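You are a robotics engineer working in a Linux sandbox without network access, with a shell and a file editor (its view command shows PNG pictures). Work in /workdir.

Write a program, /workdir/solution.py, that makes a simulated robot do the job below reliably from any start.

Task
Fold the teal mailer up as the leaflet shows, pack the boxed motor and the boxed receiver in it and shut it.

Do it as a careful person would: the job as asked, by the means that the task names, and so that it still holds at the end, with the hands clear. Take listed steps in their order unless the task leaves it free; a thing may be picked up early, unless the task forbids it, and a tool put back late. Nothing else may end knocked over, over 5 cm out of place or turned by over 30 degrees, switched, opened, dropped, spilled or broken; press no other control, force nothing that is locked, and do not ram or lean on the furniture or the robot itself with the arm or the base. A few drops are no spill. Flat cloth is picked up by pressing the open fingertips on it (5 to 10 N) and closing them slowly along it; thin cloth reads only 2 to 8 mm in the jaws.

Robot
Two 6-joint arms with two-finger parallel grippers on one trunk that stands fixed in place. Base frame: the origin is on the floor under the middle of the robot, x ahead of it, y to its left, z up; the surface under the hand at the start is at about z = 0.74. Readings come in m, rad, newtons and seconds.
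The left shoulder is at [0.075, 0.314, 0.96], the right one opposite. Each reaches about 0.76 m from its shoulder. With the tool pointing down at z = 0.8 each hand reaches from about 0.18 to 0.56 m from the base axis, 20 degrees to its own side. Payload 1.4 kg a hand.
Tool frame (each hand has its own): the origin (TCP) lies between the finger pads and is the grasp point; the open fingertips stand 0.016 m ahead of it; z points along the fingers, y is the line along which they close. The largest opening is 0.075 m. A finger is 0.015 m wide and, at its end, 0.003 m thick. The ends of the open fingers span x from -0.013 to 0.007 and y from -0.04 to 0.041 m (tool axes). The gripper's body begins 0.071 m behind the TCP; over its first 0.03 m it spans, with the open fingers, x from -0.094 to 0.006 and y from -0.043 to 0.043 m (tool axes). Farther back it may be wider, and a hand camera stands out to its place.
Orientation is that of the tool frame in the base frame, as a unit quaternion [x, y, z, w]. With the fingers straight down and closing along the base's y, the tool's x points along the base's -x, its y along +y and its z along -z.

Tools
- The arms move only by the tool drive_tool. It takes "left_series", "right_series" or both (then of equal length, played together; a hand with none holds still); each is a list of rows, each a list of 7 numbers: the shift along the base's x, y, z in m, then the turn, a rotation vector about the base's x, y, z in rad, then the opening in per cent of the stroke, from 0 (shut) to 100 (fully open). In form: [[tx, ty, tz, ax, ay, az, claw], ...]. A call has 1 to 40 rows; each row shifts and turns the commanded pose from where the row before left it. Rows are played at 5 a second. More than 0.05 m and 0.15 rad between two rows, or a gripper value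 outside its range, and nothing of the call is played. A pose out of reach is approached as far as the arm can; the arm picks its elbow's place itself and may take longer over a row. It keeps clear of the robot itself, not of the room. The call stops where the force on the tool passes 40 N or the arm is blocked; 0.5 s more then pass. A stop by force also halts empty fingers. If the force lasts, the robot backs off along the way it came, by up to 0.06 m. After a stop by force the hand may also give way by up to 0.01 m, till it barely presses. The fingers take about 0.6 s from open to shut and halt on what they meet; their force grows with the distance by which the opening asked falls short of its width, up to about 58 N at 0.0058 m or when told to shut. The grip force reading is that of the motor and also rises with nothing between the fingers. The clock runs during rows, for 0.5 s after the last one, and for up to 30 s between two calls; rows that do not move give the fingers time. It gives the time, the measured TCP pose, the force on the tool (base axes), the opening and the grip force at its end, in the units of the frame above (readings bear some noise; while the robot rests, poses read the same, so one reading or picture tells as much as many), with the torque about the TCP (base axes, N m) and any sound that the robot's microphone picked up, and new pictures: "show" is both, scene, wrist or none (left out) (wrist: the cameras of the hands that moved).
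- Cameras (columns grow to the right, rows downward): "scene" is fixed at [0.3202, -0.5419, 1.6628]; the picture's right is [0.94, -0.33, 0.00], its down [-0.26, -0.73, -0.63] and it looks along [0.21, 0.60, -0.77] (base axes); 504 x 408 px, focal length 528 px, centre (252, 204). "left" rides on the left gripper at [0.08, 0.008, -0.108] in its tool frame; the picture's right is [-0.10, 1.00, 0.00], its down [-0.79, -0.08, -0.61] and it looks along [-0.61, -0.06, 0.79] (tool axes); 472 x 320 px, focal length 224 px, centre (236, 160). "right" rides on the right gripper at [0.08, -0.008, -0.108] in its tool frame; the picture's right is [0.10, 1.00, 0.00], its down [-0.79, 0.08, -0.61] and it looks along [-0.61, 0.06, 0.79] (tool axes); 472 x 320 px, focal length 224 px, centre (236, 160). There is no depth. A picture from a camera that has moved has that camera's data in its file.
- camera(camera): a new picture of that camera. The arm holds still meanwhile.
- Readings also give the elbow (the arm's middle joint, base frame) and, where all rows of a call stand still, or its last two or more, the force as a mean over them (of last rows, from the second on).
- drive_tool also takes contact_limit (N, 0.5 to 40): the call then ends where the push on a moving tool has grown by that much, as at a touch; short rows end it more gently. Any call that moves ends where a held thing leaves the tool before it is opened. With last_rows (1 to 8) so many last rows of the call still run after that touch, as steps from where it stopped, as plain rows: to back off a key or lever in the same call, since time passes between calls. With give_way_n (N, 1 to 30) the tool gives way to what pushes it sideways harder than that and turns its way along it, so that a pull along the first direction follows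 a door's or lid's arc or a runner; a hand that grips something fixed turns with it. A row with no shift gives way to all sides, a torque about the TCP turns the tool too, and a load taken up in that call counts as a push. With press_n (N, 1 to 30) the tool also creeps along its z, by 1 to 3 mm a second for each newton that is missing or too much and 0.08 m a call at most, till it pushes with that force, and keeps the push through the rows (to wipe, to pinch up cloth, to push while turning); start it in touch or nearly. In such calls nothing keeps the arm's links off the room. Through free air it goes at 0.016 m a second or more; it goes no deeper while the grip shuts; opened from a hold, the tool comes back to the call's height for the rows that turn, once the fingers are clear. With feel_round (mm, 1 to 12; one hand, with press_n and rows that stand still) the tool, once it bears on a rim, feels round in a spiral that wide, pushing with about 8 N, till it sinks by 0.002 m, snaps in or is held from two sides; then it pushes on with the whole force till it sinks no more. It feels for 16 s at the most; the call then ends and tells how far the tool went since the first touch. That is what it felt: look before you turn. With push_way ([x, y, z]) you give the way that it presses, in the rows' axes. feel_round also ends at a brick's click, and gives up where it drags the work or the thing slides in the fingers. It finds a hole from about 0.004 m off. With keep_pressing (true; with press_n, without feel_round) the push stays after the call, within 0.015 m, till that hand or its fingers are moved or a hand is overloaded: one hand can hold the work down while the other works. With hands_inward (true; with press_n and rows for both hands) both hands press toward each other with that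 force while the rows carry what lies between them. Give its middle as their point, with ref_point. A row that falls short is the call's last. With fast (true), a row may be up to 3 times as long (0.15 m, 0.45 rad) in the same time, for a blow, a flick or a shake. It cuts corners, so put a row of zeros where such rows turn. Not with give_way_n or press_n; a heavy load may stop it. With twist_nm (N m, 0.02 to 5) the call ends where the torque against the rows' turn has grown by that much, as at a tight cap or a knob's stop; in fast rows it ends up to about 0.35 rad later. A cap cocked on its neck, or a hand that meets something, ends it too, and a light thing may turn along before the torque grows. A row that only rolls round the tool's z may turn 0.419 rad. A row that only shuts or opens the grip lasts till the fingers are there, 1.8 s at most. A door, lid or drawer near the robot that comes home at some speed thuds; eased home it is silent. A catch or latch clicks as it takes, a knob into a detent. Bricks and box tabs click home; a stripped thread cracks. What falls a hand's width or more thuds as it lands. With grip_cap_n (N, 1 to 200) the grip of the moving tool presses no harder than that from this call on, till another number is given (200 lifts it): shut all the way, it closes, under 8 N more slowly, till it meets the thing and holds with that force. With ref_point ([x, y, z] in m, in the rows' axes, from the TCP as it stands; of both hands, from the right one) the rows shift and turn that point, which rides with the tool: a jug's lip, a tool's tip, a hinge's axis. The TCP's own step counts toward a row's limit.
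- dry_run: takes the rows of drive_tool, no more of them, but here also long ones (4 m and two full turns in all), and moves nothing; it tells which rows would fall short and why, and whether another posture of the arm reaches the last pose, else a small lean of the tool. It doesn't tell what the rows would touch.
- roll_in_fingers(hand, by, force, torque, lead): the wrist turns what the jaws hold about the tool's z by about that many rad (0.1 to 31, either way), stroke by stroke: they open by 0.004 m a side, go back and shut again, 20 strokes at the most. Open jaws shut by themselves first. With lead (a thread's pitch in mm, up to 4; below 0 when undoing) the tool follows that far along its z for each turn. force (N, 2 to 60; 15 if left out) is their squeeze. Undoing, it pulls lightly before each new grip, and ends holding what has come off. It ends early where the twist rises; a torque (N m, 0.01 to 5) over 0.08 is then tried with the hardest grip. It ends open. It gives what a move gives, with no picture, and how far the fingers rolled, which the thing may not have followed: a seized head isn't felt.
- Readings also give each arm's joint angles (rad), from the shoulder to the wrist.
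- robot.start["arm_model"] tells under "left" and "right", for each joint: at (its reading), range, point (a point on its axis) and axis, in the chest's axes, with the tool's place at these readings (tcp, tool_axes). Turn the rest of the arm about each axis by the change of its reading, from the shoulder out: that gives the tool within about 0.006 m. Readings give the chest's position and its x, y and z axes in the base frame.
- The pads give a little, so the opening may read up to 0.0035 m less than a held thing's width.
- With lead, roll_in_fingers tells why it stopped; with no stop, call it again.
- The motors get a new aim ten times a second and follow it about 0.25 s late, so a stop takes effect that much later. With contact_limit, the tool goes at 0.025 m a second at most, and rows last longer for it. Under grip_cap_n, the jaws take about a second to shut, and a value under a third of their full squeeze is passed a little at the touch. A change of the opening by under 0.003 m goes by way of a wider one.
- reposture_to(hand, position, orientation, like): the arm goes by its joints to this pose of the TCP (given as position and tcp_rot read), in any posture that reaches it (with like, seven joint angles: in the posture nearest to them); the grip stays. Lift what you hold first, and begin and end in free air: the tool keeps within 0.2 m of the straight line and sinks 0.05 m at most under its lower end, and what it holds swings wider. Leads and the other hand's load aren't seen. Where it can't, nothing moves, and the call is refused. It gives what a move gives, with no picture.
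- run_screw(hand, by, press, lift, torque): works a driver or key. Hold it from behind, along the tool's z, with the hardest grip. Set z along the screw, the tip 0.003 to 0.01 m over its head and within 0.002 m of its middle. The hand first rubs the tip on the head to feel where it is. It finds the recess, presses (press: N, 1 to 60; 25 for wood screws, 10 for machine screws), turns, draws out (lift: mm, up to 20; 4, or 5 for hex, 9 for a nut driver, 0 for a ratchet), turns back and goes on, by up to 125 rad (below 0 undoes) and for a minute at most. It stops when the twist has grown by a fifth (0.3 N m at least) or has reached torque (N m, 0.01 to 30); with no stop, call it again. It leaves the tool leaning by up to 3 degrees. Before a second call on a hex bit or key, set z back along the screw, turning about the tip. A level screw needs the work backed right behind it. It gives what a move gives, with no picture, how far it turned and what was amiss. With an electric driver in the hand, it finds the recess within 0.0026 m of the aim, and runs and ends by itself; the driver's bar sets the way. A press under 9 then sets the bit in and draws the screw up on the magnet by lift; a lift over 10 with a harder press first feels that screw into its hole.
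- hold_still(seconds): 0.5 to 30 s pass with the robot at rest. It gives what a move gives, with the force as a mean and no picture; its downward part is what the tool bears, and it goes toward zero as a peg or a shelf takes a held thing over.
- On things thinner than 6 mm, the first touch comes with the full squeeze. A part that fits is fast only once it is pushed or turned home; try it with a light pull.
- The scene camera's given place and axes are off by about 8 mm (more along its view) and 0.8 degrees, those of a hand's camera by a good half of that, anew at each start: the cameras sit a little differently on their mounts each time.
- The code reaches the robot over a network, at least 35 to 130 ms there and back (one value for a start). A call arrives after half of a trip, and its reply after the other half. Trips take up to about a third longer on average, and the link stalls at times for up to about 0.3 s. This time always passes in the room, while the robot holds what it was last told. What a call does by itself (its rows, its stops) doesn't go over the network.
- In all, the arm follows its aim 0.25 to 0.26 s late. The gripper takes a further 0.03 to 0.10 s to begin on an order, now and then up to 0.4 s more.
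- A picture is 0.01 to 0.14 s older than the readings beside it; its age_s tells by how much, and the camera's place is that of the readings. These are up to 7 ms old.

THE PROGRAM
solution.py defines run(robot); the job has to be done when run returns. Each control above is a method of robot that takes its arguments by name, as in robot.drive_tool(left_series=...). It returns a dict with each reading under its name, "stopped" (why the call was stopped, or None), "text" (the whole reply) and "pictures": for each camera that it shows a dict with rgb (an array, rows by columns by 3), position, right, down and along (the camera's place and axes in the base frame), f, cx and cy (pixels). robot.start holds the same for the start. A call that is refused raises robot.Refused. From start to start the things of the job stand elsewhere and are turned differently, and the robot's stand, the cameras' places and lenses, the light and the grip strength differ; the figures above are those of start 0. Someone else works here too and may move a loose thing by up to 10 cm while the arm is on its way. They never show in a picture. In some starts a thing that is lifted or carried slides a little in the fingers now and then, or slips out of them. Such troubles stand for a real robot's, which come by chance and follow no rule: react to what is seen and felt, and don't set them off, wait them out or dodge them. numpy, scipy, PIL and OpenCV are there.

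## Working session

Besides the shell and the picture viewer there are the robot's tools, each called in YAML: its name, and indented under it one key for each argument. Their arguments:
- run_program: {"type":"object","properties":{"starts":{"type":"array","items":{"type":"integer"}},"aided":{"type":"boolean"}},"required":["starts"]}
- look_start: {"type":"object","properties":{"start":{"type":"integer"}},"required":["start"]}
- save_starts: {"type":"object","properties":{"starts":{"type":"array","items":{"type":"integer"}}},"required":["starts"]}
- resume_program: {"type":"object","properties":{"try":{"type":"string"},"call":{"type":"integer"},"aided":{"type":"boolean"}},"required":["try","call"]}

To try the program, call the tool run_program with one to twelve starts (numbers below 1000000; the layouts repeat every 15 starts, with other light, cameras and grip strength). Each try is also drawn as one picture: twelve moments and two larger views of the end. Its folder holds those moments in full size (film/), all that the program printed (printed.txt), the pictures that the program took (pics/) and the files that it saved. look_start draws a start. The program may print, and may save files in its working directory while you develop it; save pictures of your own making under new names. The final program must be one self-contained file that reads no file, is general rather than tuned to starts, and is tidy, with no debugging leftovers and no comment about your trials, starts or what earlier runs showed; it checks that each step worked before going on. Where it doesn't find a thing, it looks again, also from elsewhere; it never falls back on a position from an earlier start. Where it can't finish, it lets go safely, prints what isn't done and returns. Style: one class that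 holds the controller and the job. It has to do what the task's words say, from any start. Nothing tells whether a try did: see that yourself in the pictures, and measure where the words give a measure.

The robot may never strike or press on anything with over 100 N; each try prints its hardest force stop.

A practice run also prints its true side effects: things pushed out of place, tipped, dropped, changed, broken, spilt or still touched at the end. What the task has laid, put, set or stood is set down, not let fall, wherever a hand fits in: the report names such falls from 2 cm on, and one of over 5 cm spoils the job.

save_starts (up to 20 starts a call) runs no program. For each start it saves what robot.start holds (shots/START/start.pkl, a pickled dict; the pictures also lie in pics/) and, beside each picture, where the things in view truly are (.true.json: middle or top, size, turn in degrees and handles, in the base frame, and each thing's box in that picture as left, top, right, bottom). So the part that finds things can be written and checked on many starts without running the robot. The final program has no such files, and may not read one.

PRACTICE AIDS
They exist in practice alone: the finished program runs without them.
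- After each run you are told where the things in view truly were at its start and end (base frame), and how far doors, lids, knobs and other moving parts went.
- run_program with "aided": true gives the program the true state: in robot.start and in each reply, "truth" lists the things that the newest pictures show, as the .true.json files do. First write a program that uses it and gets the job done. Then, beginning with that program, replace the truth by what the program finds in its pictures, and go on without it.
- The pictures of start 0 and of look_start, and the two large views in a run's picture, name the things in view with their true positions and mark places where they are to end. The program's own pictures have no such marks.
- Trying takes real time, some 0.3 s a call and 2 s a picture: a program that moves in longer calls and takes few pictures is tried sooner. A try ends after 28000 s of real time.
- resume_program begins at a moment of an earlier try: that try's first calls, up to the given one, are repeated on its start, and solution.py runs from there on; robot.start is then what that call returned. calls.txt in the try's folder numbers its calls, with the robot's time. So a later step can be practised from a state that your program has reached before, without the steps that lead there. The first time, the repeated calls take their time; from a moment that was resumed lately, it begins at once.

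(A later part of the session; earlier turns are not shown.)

```bash
cd /workdir/src; cat 2_see.py
```

```text
    # ---- The mailer's model ----

    def build_blank(self):
        """A map of the flat blank's panels, and points along their edges."""
        self.panel_map = np.zeros((720, 840), np.uint8)
        points, normals, owners = [], [], []
        for index, (_, _, _, outline) in enumerate(BLANK.values()):
            outline = np.array(outline, float)
            cv2.fillPoly(self.panel_map, [np.int32(((outline + (210, 110)) * 2 - .5) * 8)], index + 1, shift=3)
            for start, end in zip(outline, np.roll(outline, -1, 0)):
                length = np.linalg.norm(end - start)
                count = int(length / 4)
                points += [start + (end - start) * (k + .5) / count for k in range(count)]
                normals += [np.array([end[1] - start[1], start[0] - end[0], 0]) / length] * count
                owners += [index] * count
        self.edge_points, self.edge_normals, self.edge_owners = map(np.array, (points, normals, owners))
        self.edge_is_cut = self.panel_at(self.edge_points + self.edge_normals[:, :2]) == 0
        self.edge_points -= CREASE_INSET * self.edge_normals[:, :2] * ~self.edge_is_cut[:, None]
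        self.rides_on = np.eye(len(PANELS), dtype=bool)
        for index, (parent, *_) in enumerate(BLANK.values()):
            if parent:
                self.rides_on[index] |= self.rides_on[PANELS.index(parent)]

    def panel_at(self, points):
        cells = np.clip((points + (210, 110)) * 2, 0, (839, 719)).astype(int)
        return self.panel_map[cells[..., 1], cells[..., 0]]

    def mailer(self, state=None):
        """The state holds the mailer's x, y and yaw, then the angle of each crease."""
        x, y, yaw = (self.state if state is None else state)[:3]
        return frame(spin(Z * yaw), (x, y, TABLE))

    def angle(self, panel):
        return np.degrees(self.state[2 + PANELS.index(panel)])

    def expect(self, panel, degrees, doubt):
        """Note where a crease should now stand, give or take `doubt` degrees."""
        index = 2 + PANELS.index(panel)
        self.state[index] = np.radians(degrees)
        self.spread[index], self.spread[:, index] = 0, 0
        self.spread[index, index] = np.radians(doubt) ** 2

    def panel_frames(self, state):
        """For each panel: where its flat coordinates lie, its crease's axis and a point on that."""
        frames, axes, pivots = [self.mailer(state)], [Z], [self.mailer(state)[:3, 3]]
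        for (parent, away, crease, _), angle in zip(list(BLANK.values())[1:], state[3:]):
            held_by, axis, pivot = frames[PANELS.index(parent)], cross(away, Z), away * crease + Z * CARD / 2
            frames.append(held_by @ hinge(axis, pivot, angle))
            axes.append(held_by[:3, :3] @ axis)
            pivots.append(carry(held_by, pivot))
        return np.array(frames), np.array(axes), np.array(pivots)

    def depths(self, frames, eye, targets):
        """Where the rays from the eye meet each panel, as a share of the way to their targets."""
        result = np.full((len(frames), len(targets)), np.inf)
        for index, pose in enumerate(frames):
            start, rays = (eye - pose[:3, 3]) @ pose[:3, :3], (targets - eye) @ pose[:3, :3]
            for face in (0, CARD):
                share = (face - start[2]) / np.where(np.abs(rays[:, 2]) < 1e-6, 1e-6, rays[:, 2])
                hit = (share > 0) & (self.panel_at(start[:2] + rays[:, :2] * share[:, None]) == index + 1)
                result[index, hit] = np.minimum(result[index, hit], share[hit])
        return result

    # ---- Pictures ----

    @staticmethod
    def given_camera(picture):
        axes = np.array([picture[key] for key in ('right', 'down', 'along')]).T
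        return frame(Rotation.from_matrix(axes).as_matrix(), np.array(picture['position']) * 1e3)

    def wrist_camera(self, arm, tip, errors):
        return tip @ nudge(arm.mount, errors[22:])

    def take(self, side):
        """A view from a hand's camera, or with side 0 from the scene camera."""
        name = HANDS.get(side, 'scene')
        reply = self.robot.camera(camera=name)
        picture = reply['pictures'][name]
        self.calls += 1  #D
        self.keep_truth(reply)  #D
        view = SimpleNamespace(side=side, rgb=picture['rgb'].astype(np.float32), focal=picture['f'],
                               centre=np.array([picture['cx'], picture['cy']]) - .5)
        if side:
            arm = self.arms[side]
            arm.local = np.zeros(6)
            tip = self.true_pose(arm, arm.joints)
            view.joints, view.pivot = arm.joints, tip[:3, 3]
            view.camera, view.doubt = self.wrist_camera(arm, tip, arm.errors), np.r_[[1.2] * 3, [.004] * 3]
        else:
            given = self.given_camera(picture)
            view.pivot = given[:3, 3]
            view.camera, view.doubt = nudge(given, self.scene_error), np.r_[[1] * 3, [.001] * 3]
        view.twist = np.zeros(6)
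        view.hidden = self.robot_mask(view)
        self.tint_view(view)
        return view

    @staticmethod
    def tint_view(view):
        red, green, blue = np.moveaxis(view.rgb, 2, 0)
        view.tint = green - red
        view.teal = (np.clip((view.tint / (green + red + 10) - .06) / .14, 0, 1)
                     * np.clip((.14 - np.abs((blue - green) / (blue + green + 10) + .01)) / .04, 0, 1))
        view.evidence = (2 * view.teal - 1) * (1 - view.hidden)

    @staticmethod
    def camera_of(view):
        pivot = frame(place=view.pivot)
        return nudge(pivot, view.twist) @ np.linalg.inv(pivot) @ view.camera

    def project(self, view, points):
        local = carry(np.linalg.inv(self.camera_of(view)), points)
        return view.centre + view.focal * local[..., :2] / np.maximum(local[..., 2:], 5)

    def on_level(self, view, pixels, height):
        """The points at a height over the table that these pixels show."""
        camera = self.camera_of(view)
        rays = np.c_[(pixels - view.centre) / view.focal, np.ones(len(pixels))] @ camera[:3, :3].T
        return camera[:3, 3] + rays * ((TABLE + height - camera[2, 3]) / np.minimum(rays[:, 2], -1e-3))[:, None]

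    @staticmethod
    def hand_shape(width):
        """Convex pieces of a hand, by their corners in the tip's frame."""
        def block(*spans):
            return np.stack(np.meshgrid(*spans), -1).reshape(-1, 3)
        pieces = [block((-102, 7), (-47, 47), (-102, -76)), block((-74, -14), (-30, 30), (-215, -100)),
                  block((-100, 7), (-28 - width / 2, 28 + width / 2), (-80, -72))]
        for sign in (1, -1):
            cuts = [block((least, 6), sign * (width / 2 + np.array([0, thick])), [-behind])
                    for behind, least, thick in FINGER]
            pieces += [np.vstack(pair) for pair in zip(cuts, cuts[1:])]
        return pieces + [block((-15, 75), (-13, 13), (-144, -134)), block((72, 106), (-20, 20), (-152, -120))]

    def robot_mask(self, view):
        """The part of a picture that the robot may cover."""
        mask = np.zeros(view.rgb.shape[:2], np.uint8)
        cube = np.stack(np.meshgrid(*[(-1, 1)] * 3), -1).reshape(-1, 3)
        to_camera = np.linalg.inv(view.camera)
        for side, arm in self.arms.items():
            tip = self.true_pose(arm, arm.joints)
            pieces = [carry(tip, piece) for piece in self.hand_shape(arm.width)]
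            if side == view.side:
                pieces = pieces[:-2]
            else:
                points = self.chain(arm, arm.joints)[1]
                pieces += [np.vstack([a + 36 * cube, b + 36 * cube]) for a, b in zip(points, points[1:])]
            for piece in pieces:
                piece = piece[carry(to_camera, piece)[:, 2] > 10]
                if len(piece) > 2:
                    pixels = np.clip(self.project(view, piece), -3000, 3000).astype(np.int32)
                    cv2.fillConvexPoly(mask, cv2.convexHull(pixels), 1)
        return cv2.dilate(mask, np.ones((7, 7), np.uint8))

    @staticmethod
    def sample(image, pixels, outside=0):
        return map_coordinates(image, [pixels[..., 1], pixels[..., 0]], order=1, cval=outside)

    def visible_edges(self, view, state, carrier=0):
        """The edge points that should show in a view as a step from teal to another colour."""
        frames, axes, pivots = self.panel_frames(state)
        eye = self.camera_of(view)[:3, 3]
        poses = frames[self.edge_owners]
        upper = np.einsum('ni,ni->n', eye - poses[:, :3, 3], poses[:, :3, 2]) > CARD / 2
        points = np.einsum('nij,nj->ni', poses[:, :3, :3], np.c_[self.edge_points, CARD * upper]) + poses[:, :3, 3]
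        normals = np.einsum('nij,nj->ni', poses[:, :3, :3], self.edge_normals)
        pixels = self.project(view, points)
        keep = np.flatnonzero((self.sample(view.hidden, pixels, 1) == 0) & self.rides_on[self.edge_owners, carrier])
        points, normals, pixels, faces = points[keep], normals[keep], pixels[keep], poses[keep, :3, 2]
        along = self.project(view, points + cross(faces, normals)) - pixels
        across = along[:, ::-1] * (1, -1) / np.maximum(np.linalg.norm(along, axis=1), 1e-6)[:, None]
        zoom = np.einsum('ni,ni->n', self.project(view, points + normals) - pixels, across)
        across *= np.sign(zoom)[:, None]
        back = points + faces * np.where(upper[keep], -CARD, CARD)[:, None]
        rim = np.einsum('ni,ni->n', self.project(view, back) - pixels, across)
        distance = np.linalg.norm(points - eye, axis=1)
        camera = self.camera_of(view)
        outward = across @ camera[:3, :2].T * (distance / view.focal)[:, None]
        inside, outside = np.split(self.depths(frames, eye, np.vstack(
            [points - 1.5 * outward, points + (2 + np.maximum(rim, 0))[:, None] * outward])), 2, axis=1)
        owners = self.edge_owners[keep]
        own = inside[owners, np.arange(len(keep))]
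        cut = self.edge_is_cut[keep]
        usable = (np.isfinite(own) & (inside.min(0) > own - 1 / distance) & (np.abs(zoom) > .1)
                  & np.where(cut, (rim > 1.2) & (outside.min(0) > 1) | np.isinf(outside.min(0)),
                             (rim < 0) & np.isinf(outside.min(0))))
        return SimpleNamespace(points=points[usable], pixels=pixels[usable], across=across[usable],
                               owners=owners[usable], axes=axes, pivots=pivots)

    def find_steps(self, view, edges, reach):
        """For each edge point, how far off the nearest clear step lies and how clear it is."""
        span = int(min(30, 2.5 * reach.max() + 2))
        offsets = np.arange(-span - 2, span + 2.1, .5)
        line = edges.pixels[:, None] + edges.across[:, None] * offsets[:, None]
        teal, tint = self.sample(view.teal, line, np.nan), self.sample(view.tint, line)
        teal[self.sample(view.hidden, line) > 0] = np.nan
        step = np.nan_to_num(np.minimum(teal[:, :-8], teal[:, 1:-7] + .3) - np.minimum(teal[:, 6:-2], teal[:, 8:]))
        step *= np.clip((tint[:, 3:-5] - tint[:, 5:-3]) / (.25 * np.abs(tint[:, :-8]) + 3), 0, 2) / 4 + .5
        rows = np.arange(len(step))
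        best = np.argmax(step * np.exp(-.5 * (offsets[4:-4] / (1.5 * reach[:, None] + 1.5)) ** 2), axis=1)
        window = np.minimum.accumulate(tint[rows[:, None], best[:, None] + np.arange(9)][:, 1:], axis=1)
        share = (window - window[:, -1:]) / (window[:, :1] - window[:, -1:] + 1e-3)
        return offsets[best] + .25 + share.sum(1) / 2, np.clip((step[rows, best] - .2) / .4, 0, 1)

    def edge_slopes(self, view, edges):
        """How each edge point moves across its edge with the state and with the camera."""
        camera = self.camera_of(view)
        local = carry(np.linalg.inv(camera), edges.points)
        pull = np.c_[edges.across, -np.einsum('ni,ni->n', edges.across, local[:, :2]) / local[:, 2]]
        pull = pull * (view.focal / local[:, 2:]) @ camera[:3, :3].T
        swing = cross(edges.axes, edges.points[:, None] - edges.pivots)
        by_state = np.c_[pull[:, :2], np.einsum('nki,ni->nk', swing, pull) * self.rides_on[edges.owners]]
        return by_state, -np.c_[pull, cross(edges.points - view.pivot, pull)]

    def fit(self, views, state, spread, widths=(12, 8, 5, 3, 2, 1.2, .8, .8)):
        """Fit the model's edges to the views. Gives the state, its spread and the share of edges found."""
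        size = len(state)
        prior = np.diag(np.r_[np.zeros(size), np.concatenate([view.doubt ** 2 for view in views])])
        prior[:size, :size] = spread
        mean = np.r_[state, np.zeros(6 * len(views))]
        guess = np.r_[state, np.concatenate([view.twist for view in views])]
        for width in widths:
            matrix = np.linalg.inv(prior)
            vector = matrix @ (mean - guess)
            found, sought = np.zeros((2, len(PANELS)))
            for number, view in enumerate(views):
                edges = view.edges = self.visible_edges(view, guess[:size])
                if not len(edges.points):
                    continue
                slopes = np.zeros((len(edges.points), len(guess)))
                slopes[:, :size], slopes[:, size + 6 * number:][:, :6] = self.edge_slopes(view, edges)
                reach = np.clip(np.sqrt(np.einsum('ni,ij,nj->n', slopes, prior, slopes)), .8, width)
                misses, clear = self.find_steps(view, edges, reach)
                weights = clear / (1 + (misses / reach) ** 2) ** 2 / (reach + .4) ** 2
                matrix += slopes.T @ (slopes * weights[:, None])
                vector += slopes.T @ (weights * misses)
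                view.hits = (clear > .3) & (np.abs(misses) < 1.5)
                found += np.bincount(edges.owners, view.hits, len(PANELS))
                sought += np.bincount(edges.owners, minlength=len(PANELS))
            guess = guess + np.linalg.solve(matrix, vector)
            for view, twist in zip(views, guess[size:].reshape(-1, 6)):
                view.twist = twist
        return SimpleNamespace(state=guess[:size], spread=np.linalg.inv(matrix)[:size, :size], found=found,
                               sought=sought, share=found.sum() / max(sought.sum(), 30),
                               certainty=matrix[size:, size:], twists=[view.twist for view in views])

    def silhouette(self, view, state):
        mask = np.zeros(view.teal.shape, np.uint8)
        to_camera = np.linalg.inv(self.camera_of(view))
        for pose, (*_, outline) in zip(self.panel_frames(state)[0], BLANK.values()):
            points = carry(pose, np.c_[outline, np.full(len(outline), CARD / 2)])
            points = points[carry(to_camera, points)[:, 2] > 10]
            if len(points) > 2:
                cv2.fillPoly(mask, [np.int32(np.clip(self.project(view, points), -3000, 3000) * 8)], 1, shift=3)
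        return mask

    def from_above(self, view, image, middle, half, cell):
        """An image redrawn as a map of the table about `middle`, rows along x and columns along y."""
        ticks = np.arange(-half, half + 1, cell)
        grid = np.stack(np.meshgrid(middle[0] + ticks, middle[1] + ticks, [TABLE + CARD], indexing='ij'), -1)
        pixels = self.project(view, grid[:, :, 0]).astype(np.float32)
        return cv2.remap(image.astype(np.float32), pixels[..., 0], pixels[..., 1], cv2.INTER_LINEAR)

    def search(self, views, state, half, yaws):
        """The state with the place and yaw at which the flat blank best covers the teal in the views."""
        cell, size = 4, 252
        evidence = sum(self.from_above(view, view.evidence, state, half + size, cell) for view in views)
        ticks = np.arange(-size, size + 1, cell)
        grid = np.stack(np.meshgrid(ticks, ticks, indexing='ij'), -1)
        best = (-np.inf, state)
        for yaw in state[2] + np.radians(yaws):
            shape = np.float32(self.panel_at(grid @ spin(Z * yaw)[:2, :2]) > 0)
            score = cv2.matchTemplate(evidence, shape, cv2.TM_CCORR)
            place = state[:2] + np.array(np.unravel_index(np.argmax(score), score.shape)) * cell - half
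            best = max(best, (score.max(), np.r_[place, yaw, state[3:]]), key=lambda pair: pair[0])
        return best[1]

    def cover(self, views, state):
        """How well the mailer in this state covers the teal in the views, and nothing else."""
        return sum(cv2.sumElems(view.evidence * self.silhouette(view, state))[0] for view in views) / 80

    def support(self, views, state, carrier=0):
        """The same, together with how many edges of a panel and of those it carries show where they should."""
        total = self.cover(views, state)
        for view in views:
            edges = self.visible_edges(view, state, carrier)
            if len(edges.points):
                misses, clear = self.find_steps(view, edges, np.full(len(edges.points), 2))
                total += np.sum(clear * np.exp(-(misses / 3) ** 2) - .3)
        return total

    def slide_onto_teal(self, views, state):
        """The state shifted and turned for as long as that covers more teal."""
        steps = [np.r_[step, np.zeros(len(state) - 3)] / np.r_[1, 1, 130, np.ones(len(state) - 3)]
                 for step in np.ndindex(3, 3, 3) for step in [np.subtract(step, 1)] if np.abs(step).sum() < 3]
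        for size in (45, 45, 22, 22, 11, 11, 5, 5):
            state = max((state + size * step for step in steps), key=partial(self.cover, views))
        return state

    def locate(self, views, state, spread):
        """Fit the model; try other angles for creases in doubt, and other places if it fits badly."""
        def better(start, loosened=(), doubts=()):
            loose = (best.prior[1] if best else spread).copy()
            for index, doubt in zip(loosened, doubts):
                loose[index], loose[:, index], loose[index, index] = 0, 0, doubt ** 2
            fit = self.fit(views, start, loose)
            fit.score, fit.prior = self.support(views, fit.state), (start, loose)
            fit = best if best and best.score > fit.score - 2 else fit
            for view, twist in zip(views, fit.twists):
                view.twist = twist
            return fit

        best = None
        best = better(state)
        for thorough in (False, True):
            if best.share < .62:
                place = self.slide_onto_teal(views, best.state)[:3]
                best = better(np.r_[place, best.prior[0][3:]], (0, 1, 2), (10, 10, .08))
            for carrier in range(1, len(PANELS)):
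                index, missing = 2 + carrier, (best.sought - best.found)[self.rides_on[:, carrier]].sum()
                if spread[index, index] > .08 ** 2 or thorough and missing > .2 * best.sought.sum():
                    trials = np.tile(best.state, (49, 1))
                    trials[:, index] = np.clip(state[index] + np.radians(np.arange(-72, 73, 3)), -1, 3)
                    angle = max(trials, key=lambda trial: self.support(views, trial, carrier)
                                - 5 * abs(trial[index] - state[index]))[index]
                    if abs(angle - best.state[index]) > .04:
                        start = np.r_[best.state[:3], best.prior[0][3:]]
                        start[index] = angle
                        best = better(start, [index], [.1])
            if best.share > .55:
                break
        return best

    def look(self, *sides, shift=4):
        """Update the mailer's model from these cameras; it may have slid by `shift` mm."""
        since = self.calls  #D
        views = [self.take(side) for side in sides]
        spread = self.spread + np.diag(np.r_[shift, shift, shift / 150, [.01] * (len(PANELS) - 1)] ** 2)
        true = self.true_angles(since)  #D
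        self.save_look(views, spread, true)  #D
        fit = self.locate(views, self.state, spread)
        self.report(views, fit, true)  #D
        assert fit.share > .4  #D
        if fit.share > .55:
            self.state, self.spread = fit.state, fit.spread
            for view in views:
                if view.side:
                    self.arms[view.side].local = view.twist
        for arm in self.arms.values():
            arm.goal = self.true_pose(arm, arm.wanted)
```

```bash
cd /workdir/src; cat 3_cal.py 4_lay.py 5_tools.py 6_walls.py
```

```text
    # ---- Learning the arms' and cameras' errors from the flat blank ----

    def sight(self, view, rough):
        """Place a hand's camera against the flat blank, for the calibration."""
        view.doubt = np.r_[[15] * 3, [.05] * 3] if rough else np.r_[[5] * 3, [.02] * 3]
        still = np.eye(len(self.state)) * 1e-10
        state = self.search([view], self.state, 60, range(-9, 10, 3)) if rough else self.state
        fit = self.fit([view], state, still, widths=(16, 12, 8, 8, 5, 5, 3, 2, 1.2, .8, .8))
        self.log('sight', view.side, fit.share, fit.sought.sum(), view.twist[:3], view.twist[3:] * 1e3)  #D
        if fit.share > .75 and fit.found.sum() > 70:
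            noise = np.linalg.inv(fit.certainty) + np.diag(np.r_[[.7] * 3, [.0025] * 3] ** 2)
            self.sightings[-1].append((view.side, view.joints, np.linalg.cholesky(np.linalg.inv(noise)).T,
                                       np.linalg.inv(self.mailer(state)) @ self.camera_of(view)))

    def tip_corners(self, width):
        return np.array([(TIP_CORNER + Y * width / 2) * (1, sign, 1) for sign in (1, -1)])

    def find_fingertips(self, side, views):
        """The pixels of both open fingertips, in what the views of a hand have in common."""
        arm, view = self.arms[side], views[0]
        colours = np.array([each.rgb[..., ::2] - each.rgb[..., 1:2] for each in views])
        colourful = np.median(np.linalg.norm(colours, axis=3), axis=0)
        local = carry(np.linalg.inv(arm.mount), self.tip_corners(arm.width))
        found = []
        for guess in view.centre + view.focal * local[:, :2] / local[:, 2:]:
            corner = np.int32(guess) - (30, 30)
            patch = cv2.resize(colourful[corner[1]:, corner[0]:][:70, :60], None, fx=4, fy=4)
            grey = np.uint8(patch < (np.percentile(patch, 3) + np.percentile(patch, 60)) / 2)
            _, labels, stats, _ = cv2.connectedComponentsWithStats(cv2.morphologyEx(grey, cv2.MORPH_OPEN, np.ones((3, 3))))
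            if len(stats) < 2:
                return None
            rows, columns = np.nonzero(labels == 1 + np.argmax(stats[1:, cv2.CC_STAT_AREA]))
            found.append(corner + np.array([columns[rows < rows.min() + 8].mean() + .5, rows.min()]) / 4 - .5)
        found = np.array(found)
        self.log('tips', side, found.ravel())  #D
        return (found - view.centre) / view.focal, arm.width

    def solve_errors(self):
        """The arms' errors, and the blank's places, that explain all sightings best."""
        def sighting(side, joints, weight, camera, values):
            arm, errors = self.arms[side], values[:count]
            seen = self.mailer(values[count:]) @ camera @ np.linalg.inv(self.wrist_camera(arm, np.eye(4), errors))
            return weight @ twist_between(self.true_pose(arm, joints, errors), seen)

        def fingertips(side, rays, width, errors):
            camera = self.wrist_camera(self.arms[side], np.eye(4), errors)
            local = carry(np.linalg.inv(camera), self.tip_corners(width))
            return (local[:, :2] / local[:, 2:] - rays).ravel() / .0015

        count = len(ERROR_SPREAD)
        own = {RIGHT: np.arange(count), LEFT: count + np.arange(count)}
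        terms = [(partial(fingertips, side, *seen), own[side]) for side, seen in self.fingertips.items() if seen]
        for place, sightings in enumerate(self.sightings):
            terms += [(partial(sighting, *seen), np.r_[own[seen[0]], 2 * count + 3 * place + np.arange(3)])
                      for seen in sightings]
        values = np.concatenate([self.arms[RIGHT].errors, self.arms[LEFT].errors] + self.blank_places)
        mean = np.r_[np.zeros(2 * count), values[2 * count:]]
        spread = np.r_[ERROR_SPREAD, ERROR_SPREAD, [30, 30, .1] * len(self.sightings)]
        for tolerance in (1e3, 30, 6, 6):
            matrix, vector = np.eye(len(values)), (mean - values) / spread
            allm = []  #D
            for term, used in terms:
                misfit = term(values[used])
                slopes = np.array([term(values[used] + step) - misfit for step in np.diag(spread[used] * 1e-3)]) * 1e3
                weight = 1 / (1 + misfit @ misfit / tolerance ** 2)
                matrix[np.ix_(used, used)] += weight * slopes @ slopes.T
                vector[used] -= weight * slopes @ misfit
                allm.append(np.linalg.norm(misfit))  #D
            values = values + spread * np.linalg.solve(matrix, vector)
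        for side, arm in self.arms.items():
            arm.errors = values[own[side]]
            arm.goal = self.true_pose(arm, arm.wanted)
        self.blank_places = list(values[2 * count:].reshape(-1, 3))
        self.state[:3] = self.blank_places[-1]
        self.log('solved', np.percentile(allm, [50, 90, 100]), np.sqrt(np.mean((values / spread)[:2 * count] ** 2)), self.state[:2], np.degrees(self.state[2]))  #D

    def square_frame(self, place):
        """A frame on the table that lies as the mailer's does when its lid is farthest from the robot."""
        return self.mailer(np.r_[place[:2], -np.pi / 2])

    def reachable(self, side, point):
        try:
            return self.joints_for(self.arms[side], point.pose, USUAL_POSTURE)[2] < 2.65
        except Failed:
            return False

    def calibrate(self, viewpoints):
        """Look at the flat blank from several places and learn where hands and cameras truly are."""
        origin = self.square_frame(carry(self.mailer(), BLANK_MIDDLE))
        self.sightings.append([])
        self.blank_places.append(self.state[:3].copy())
        views = {side: [] for side in HANDS}
        for number, (place, angles) in enumerate(viewpoints):
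            points = {side: self.at(side, place, attitude(*angles), STROKE, origin=origin) for side in HANDS}
            points = {side: [point] for side, point in points.items() if self.reachable(side, point)}
            if points:
                self.move(points)
            for side in points:
                views[side].append(self.take(side))
                self.sight(views[side][-1], rough=len(views[side]) < 3)
            if number < 2:
                self.solve_errors()
        for side in HANDS:
            if len(views[side]) > 2 and not self.fingertips.get(side):
                self.fingertips[side] = self.find_fingertips(side, views[side])
        self.solve_errors()
        if min(sum(seen[0] == side for seen in self.sightings[-1]) for side in HANDS) < 2:
            raise Failed('the hand cameras did not find the blank')
        view = self.take(0)
        view.doubt = np.r_[[12] * 3, [.015] * 3]
        if self.fit([view], self.state, np.eye(len(self.state)) * 1e-10).share > .6:
            self.scene_error = self.scene_error + view.twist
        self.log('scene', self.scene_error[:3], self.scene_error[3:] * 1e3)  #D

    # ---- Laying things out ----

    def find_blank(self):
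        origin = self.square_frame((300, 0))
        self.move({side: [self.at(side, (200, 0, 200), attitude(10, 30, 30), STROKE, origin=origin)] for side in HANDS})
        views = [self.take(side) for side in (0, RIGHT, LEFT)]
        self.state[:3] = 450, 0, 0
        self.state = self.search(views, self.state, 280, range(0, 360, 6))
        self.log('found', self.state[:2], np.degrees(self.state[2]))  #D

    def drag_blank(self, target):
        """Slide the flat blank under both hands' fingertips until it lies square at the target."""
        final = carry(self.square_frame(target), BLANK_MIDDLE)
        for _ in range(9):
            middle = carry(self.mailer(), BLANK_MIDDLE)
            swing = wrap(-90 - np.degrees(self.state[2]))
            if abs(swing) < 3 and np.linalg.norm(final - middle) < 9:
                return
            swing = np.clip(swing, -60, 60)

            def stroke(side, share, height, push=(0, 0, 0)):
                place = turn(Z, side * swing * (share - .5)) @ (62, 0, height)
                return self.at(side, place, attitude(28, 65, 5), push=push,
                               origin=self.square_frame(middle + (final - middle) * share))

            def pressed(side, share, drag):
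                point = stroke(side, share, CARD, (0, 0, -4))
                way = stroke(side, share + .01, CARD).pose[:3, 3] - point.pose[:3, 3]
                point.push = point.push + drag * way / (np.linalg.norm(way) + .01)
                return point

            self.move({side: [stroke(side, 0, 45), stroke(side, 0, 12)] for side in HANDS})
            self.move({side: [stroke(side, 0, CARD), pressed(side, 0, 0)] for side in HANDS}, 4)
            self.move({side: [pressed(side, share, 2.5) for share in np.linspace(0, 1, 9)] for side in HANDS}, 8)
            self.move({side: [stroke(side, 1, CARD), stroke(side, 1, 15)] for side in HANDS}, 6)
            origin = self.square_frame(final)
            self.move({side: [self.at(side, (100, -70, 90), attitude(15, 40, 20), origin=origin)] for side in HANDS})
            self.state[2] += np.radians(swing)
            self.state[:2] += (final - carry(self.mailer(), BLANK_MIDDLE))[:2]
            self.look(RIGHT, LEFT, shift=15)
        raise Failed('the blank does not follow the fingertips')

    # ---- Handling card ----

    def lie(self, side, name, degrees=None):
        """Where a panel's flat coordinates lie for the right hand, at its own or another angle."""
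        panel = name if name in BLANK else (name, side)
        state = self.state.copy()
        if degrees is not None:
            state[2 + PANELS.index(panel)] = np.radians(degrees)
        mirror = np.diag([side, 1., 1, 1])
        return mirror @ np.linalg.inv(self.mailer()) @ self.panel_frames(state)[0][PANELS.index(panel)] @ mirror

    @staticmethod
    def ahead(axes, way, finger=None):
        """How far the end of the shut fingers, or of one finger, reaches along `way` from its middle."""
        return np.abs(way @ axes) @ (6, 2.5 if finger is None else 1.25, 0)

    def against(self, side, name, point, axes, push=(0, 0, 0), gap=0):
        """A waypoint with the shut fingertips behind a point of a panel and the fingers just touching
        its outer face or its edge; `push` is in the panel's axes."""
        panel = self.lie(side, name)
        local = FINGER_EDGES @ (panel[:3, :3].T @ axes).T + (*point, 0)
        behind = self.panel_at(local[:, :2]) == 1 + PANELS.index(name if name in BLANK else (name, RIGHT))
        return self.at(side, carry(panel, (*point, -gap - local[behind, 2].max())), axes, push=panel[:3, :3] @ push)

    def hold(self, side, place, axes, force=15):
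        """Pin the card to the table with shut fingers."""
        x, y, z = place
        z += self.ahead(axes, Z)
        self.move({side: [self.at(side, (x, y, z) - axes[:, 2] * 45, axes), self.at(side, (x, y, z + 6), axes)]})
        self.move({side: [self.at(side, (x, y, z), axes), self.at(side, (x, y, z), axes, push=-force * Z)]}, 4)

    def let_go(self, side, back=15):
        self.move({side: [self.here(side), self.here(side, 6 * Z),
                          self.here(side, -back * self.arms[side].goal[:3, 2])]}, 12)

    def pry(self, side, name, edge, outward, axes, degrees, force, opening=60):
        """Lift a flat panel by the friction of one fingertip on its edge."""
        lower = axes[:, 1] * -np.sign(axes[2, 1]) * (opening / 2 + 1.25)
        offset = outward * self.ahead(axes, outward, 1) + Z * self.ahead(axes, Z, 1) - lower

        def go(pace, *steps):
            path = []
            for angle, gap, rise, inward, up in steps:
                panel = self.lie(side, name, angle)
                path.append(self.at(side, carry(panel, edge) + offset + gap * outward + rise * Z, axes, opening,
                                    panel[:3, :3] @ (up * Z - inward * outward)))
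            self.move({side: path}, pace)

        go(35, (0, 12, 35, 0, 0), (0, 7, 6, 0, 0))
        self.look(side)
        go(4, (0, 7, 0, 0, 0), (0, 7, 0, 0, -4))
        go(3, (0, 0, 0, 2.5, -4), (0, 0, 0, force + 2.5, -3.5))
        go(3, (0, 0, 0, force, -1), (0, 0, 0, force, 0),
           *[(angle, 0, 0, force, force * .4) for angle in np.linspace(0, degrees, 5)[1:]])
        self.log(self.peek(side))  #D
        go(6, (degrees * .6, 0, 0, force / 2, 0), (degrees / 2, 0, 0, 0, 0), (degrees / 2, 20, 0, 0, 0))

    def note(self, side, name, degrees, doubt=8):
        self.expect(name if name in BLANK else (name, side), degrees, doubt)

    def pinch(self, side, name, degrees, point, axes, opening=0, back=0, **options):
        """A waypoint with the fingers about a panel that stands at this angle; `axes` are given for the flat panel."""
        panel = self.lie(side, name, degrees)
        return self.at(side, carry(panel, (*point, CARD / 2) - back * axes[:, 2]), panel[:3, :3] @ axes, opening, **options)

    def shifted(self, side, point, shift):
        """A waypoint shifted along the mailer's axes, without its push."""
        shift = self.mailer()[:3, :3] @ (np.array(shift) * (side, 1, 1))
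        return SimpleNamespace(pose=frame(place=shift) @ point.pose, opening=point.opening, push=np.zeros(3))
    # ---- Front and back walls, and their ears ----

    def tipped(self, y, degrees):
        """The mailer's frame when it is tipped about a line on the table; above 0 its lid rises."""
        return self.mailer() @ hinge(X, Y * y, np.radians(degrees))

    def tip_up(self, side, x, degrees):
        """Tip the mailer's front up by pressing the leaning back wall down. Gives the way back."""
        def presser(share, gap=0):
            place = carry(self.lie(side, 'back', self.angle('back') - share * degrees), (x, 90, CARD + 3 + gap))
            return self.at(side, place, attitude(14, 45, 85))

        self.move({side: [presser(0, 40), presser(0, 8)]})
        self.move({side: [presser(share) for share in np.linspace(0, 1, 6)]}, 6)
        return [presser(.5), presser(0, 5), presser(0, 40)]

    def start_back_wall(self):
        """Pry up an ear of the back wall, and lift the wall by it."""
        axes = attitude(48, 90, 0, 5)
        above = axes[:, 1] * np.sign(axes[2, 1]) * 13

        def scoop(x, z, push=0):
            return self.at(RIGHT, (x, 72, z) + above, axes, 24, -push * X)

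        def grip(degrees, opening, back=0):
            self.expect('back', degrees, 5)
            place = carry(self.lie(RIGHT, 'back ear', 42), (97, 72, CARD / 2))
            tool = turn(X, degrees) @ axes
            return self.at(RIGHT, place - back * tool[:, 2], tool, opening)

        self.hold(LEFT, (10, 20, CARD), attitude(35, 70, 10), 16)
        self.pry(RIGHT, 'back ear', (119, 68, 0), X, attitude(8, 90, 0, -18), 48, 5)
        self.note(RIGHT, 'back ear', 11)
        self.move({RIGHT: [self.at(RIGHT, (160, 72, 45), axes, 24)]})
        self.look(RIGHT)
        self.let_go(LEFT, 30)
        self.hold(LEFT, (-30, 15, CARD), attitude(48, 0, 90), 18)
        self.move({RIGHT: [scoop(140, 22), scoop(126, 4)]})
        self.move({RIGHT: [scoop(102, 3, 1.5)]}, 4)
        self.move({RIGHT: [grip(0, 10), grip(0, 0)]}, 3)
        self.move({RIGHT: [grip(degrees, 0) for degrees in (10, 20, 30, 40)]}, 5)
        self.move({RIGHT: [grip(20, 0), grip(20, 20), grip(20, 20, 45)]}, 6)
        self.note(RIGHT, 'back ear', 21)
        self.expect('back', 15, 6)
        self.look(RIGHT)

    def raise_back_wall(self):
        def poker(degrees, force, gap=0):
            angles = [np.interp(degrees, (15, 60, 90, 120), column)
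                      for column in zip((55, 70, 0), (55, 85, 0), (52, 95, 0), (50, 100, 15))]
            self.expect('back', degrees, 8)
            self.expect('lid', force * 7, 4)
            return self.against(RIGHT, 'tuck', (np.interp(degrees, (50, 100), (54, 40)), 198), attitude(*angles),
                                force * np.array([0, -.3, 1]), gap)

        under = poker(self.angle('back'), 0, 5)
        self.move({RIGHT: [self.shifted(RIGHT, under, (80, -40, 60)), self.shifted(RIGHT, under, (30, -3, 12))]})
        self.move({RIGHT: [under]}, 6)
        self.move({RIGHT: [poker(degrees, 1.5) for degrees in range(20, 116, 10)]}, 10)
        self.log('poked', self.peek(RIGHT))  #D
        self.move({RIGHT: [poker(*step) for step in [(100, 1.2), (85, .8), (70, .4), (60, 0)]]}, 15)
        self.move({RIGHT: [self.shifted(RIGHT, poker(60, 0), (45, 0, 35)),
                           self.at(RIGHT, (150, 50, 200), attitude(40, 80, 10)),
                           self.at(RIGHT, (190, -20, 130), attitude(35, 70, 20))]})
        self.expect('back', 50, 10)
        self.expect('lid', 8, 5)
        self.let_go(LEFT, 40)
        self.move({LEFT: [self.at(LEFT, (60, 10, 110), attitude(25, 55, 60))]})
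        self.look(RIGHT, LEFT)

    def raise_front_wall(self, most=112):
        rest, axes = self.angle('back'), attitude(90, 0, 90, -15)

        def grip(tip, slope, opening=0, back=0, down=0):
            return self.pinch(RIGHT, 'front', slope - tip, (35, -80), axes, opening, back,
                              origin=self.tipped(44.5, -tip), push=turn(X, tip) @ Z * -down)

        tip = rest - 3
        release = self.tip_up(LEFT, 50, tip)
        self.move({RIGHT: [grip(tip, tip, 50, 70)]})
        self.log('tipped', self.peek(RIGHT, 0))  #D
        self.move({RIGHT: [grip(tip, tip, 50), grip(tip, tip, 25), grip(tip, tip)]}, 8)
        self.move({LEFT: release + [self.at(LEFT, (140, 40, 130), attitude(25, 70, 45))]}, 20)
        self.log('pinched', self.arms[RIGHT].width, self.peek(LEFT))  #D
        self.move({RIGHT: [grip(tip * (1 - share), tip + (62 - tip) * min(1, 2 * share), down=3) for share in (.25, .5, .75, 1)]}, 8)
        self.log('down', self.peek(LEFT))  #D
        self.move({RIGHT: [grip(0, slope, down=6) for slope in np.linspace(70, most, 5)]}, 8)
        self.log('most', self.peek(LEFT))  #D
        self.move({RIGHT: [grip(0, 90, down=3), grip(0, 70, down=1), grip(0, 58), grip(0, 58, 30), grip(0, 58, 30, 60)]}, 12)
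        self.expect('front', most / 2, 8)
        self.look(RIGHT, LEFT, shift=8)

    def crease_front_wall(self):
        """Fold the front wall as far as it goes and hold it there, so that it springs back to near upright."""
        def poker(degrees, force=0, gap=0):
            self.expect('front', degrees, 8)
            return self.against(RIGHT, 'front', (48, -88), attitude(32, 25, 75, -12), force * Z, gap)

        behind = poker(self.angle('front'), gap=6)
        self.move({LEFT: [self.at(LEFT, (75, 15, 100), attitude(35, 75, 45))]})
        self.hold(LEFT, (30, 25, CARD), attitude(35, 75, 45), 18)
        self.move({RIGHT: [self.shifted(RIGHT, behind, (15, -20, 40)), behind]}, 15)
        self.move({RIGHT: [poker(degrees, 3) for degrees in range(75, 126, 12)] + [poker(135, 4)]}, 6)
        self.wait(12)
        self.move({RIGHT: [poker(degrees, (degrees - 75) / 25) for degrees in range(120, 74, -15)]
                   + [poker(72, gap=6), self.shifted(RIGHT, poker(72, gap=6), (15, -15, 50))]}, 10)
        self.expect('front', 80, 8)
        self.let_go(LEFT, 80)
        self.look(RIGHT, LEFT, shift=8)

    def fold_ear(self, side, wall):
        """Fold an ear nearly flat and hold it there, so that it springs back to square."""
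        name, rest = wall + ' ear', self.angle(wall)
        point, first, last = {'front': ((108, -66), (40, 92, -25, -8), (40, 92, -25, -8)),
                              'back': ((109, 72), (55, 102, -5, -21), (55, 90, -15, -25))}[wall]
        start = self.angle((name, side))

        def poker(degrees, force=0, gap=0):
            self.note(side, name, degrees)
            self.expect(wall, rest + (wall == 'back') * force * 6 * np.cos(np.radians(degrees)), 3)
            axes = attitude(*np.add(first, np.clip(degrees / 45, 0, 1) * np.subtract(last, first)))
            return self.against(side, name, point, axes, force * Z, gap)

        behind = poker(start, gap=5)
        self.move({side: [self.shifted(side, behind, (60, -10, 50)), self.shifted(side, behind, (32, 0, 6))]})
        self.move({side: [behind]}, 6)
        self.move({side: [poker(degrees, 1.8) for degrees in np.linspace(start + 8, 152, 12)]}, 6)
        self.log(name, self.peek(side))  #D
        self.wait(10)
        self.move({side: [poker(130, 1.1), poker(108, .5), poker(90), poker(82, gap=6)]}, 10)
        self.move({side: [self.shifted(side, poker(82, gap=6), (45, -5, 30))]})
        self.note(side, name, 88)
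        self.look(side)

    def pin(self, side, tipped=0):
        """Hold the mailer's floor down for the other hand, after bringing it back from being tipped."""
        def finger(degrees, height, shift=(0, 0, 0), lean=.33, force=0):
            place = carry(np.linalg.inv(self.mailer()) @ self.tipped(44.5, -degrees), (20, 2, height))
            return self.at(side, place + shift, turn(X, -lean * degrees) @ attitude(14, 60, 0), push=-force * Z)

        self.move({side: [finger(tipped, 9, (12, .6 * tipped - 8, 75), 0), finger(tipped, 17)]})
        self.move({side: [finger(degrees, 8) for degrees in np.linspace(tipped, 0, 4)[:4 if tipped else 1]]
                   + [finger(0, 4.5), finger(0, 4.5, force=16)]}, 6)

    def stand_by(self, side):
        self.move({side: [self.at(side, (190, -20, 130), attitude(30, 70, 20))]})

    def fold_ears(self, side):
        self.stand_by(side)
        self.hold_front_wall(-side)
        for wall in ('front', 'back'):
            self.fold_ear(side, wall)
        self.release(-side, -44.5, 8)

    def hold_front_wall(self, side, degrees=89):
        """Take the front wall between the fingers, stand it upright and press it down on the table."""
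        def grip(degrees, opening=0, back=0, down=0):
            self.expect('front', degrees, 3)
            return self.pinch(side, 'front', degrees, (38, -80), attitude(90, 0, 90, -40), opening, back, push=-down * Z)

        rest = self.angle('front')
        self.move({side: [grip(rest, 30, 80), grip(rest, 30, 40)]})
        self.move({side: [grip(rest, 30), grip(rest, 12), grip(rest, 0), grip(rest, 0)]}, 10)
        self.move({side: [grip(degrees, down=3), grip(degrees, down=12)]}, 5)
```

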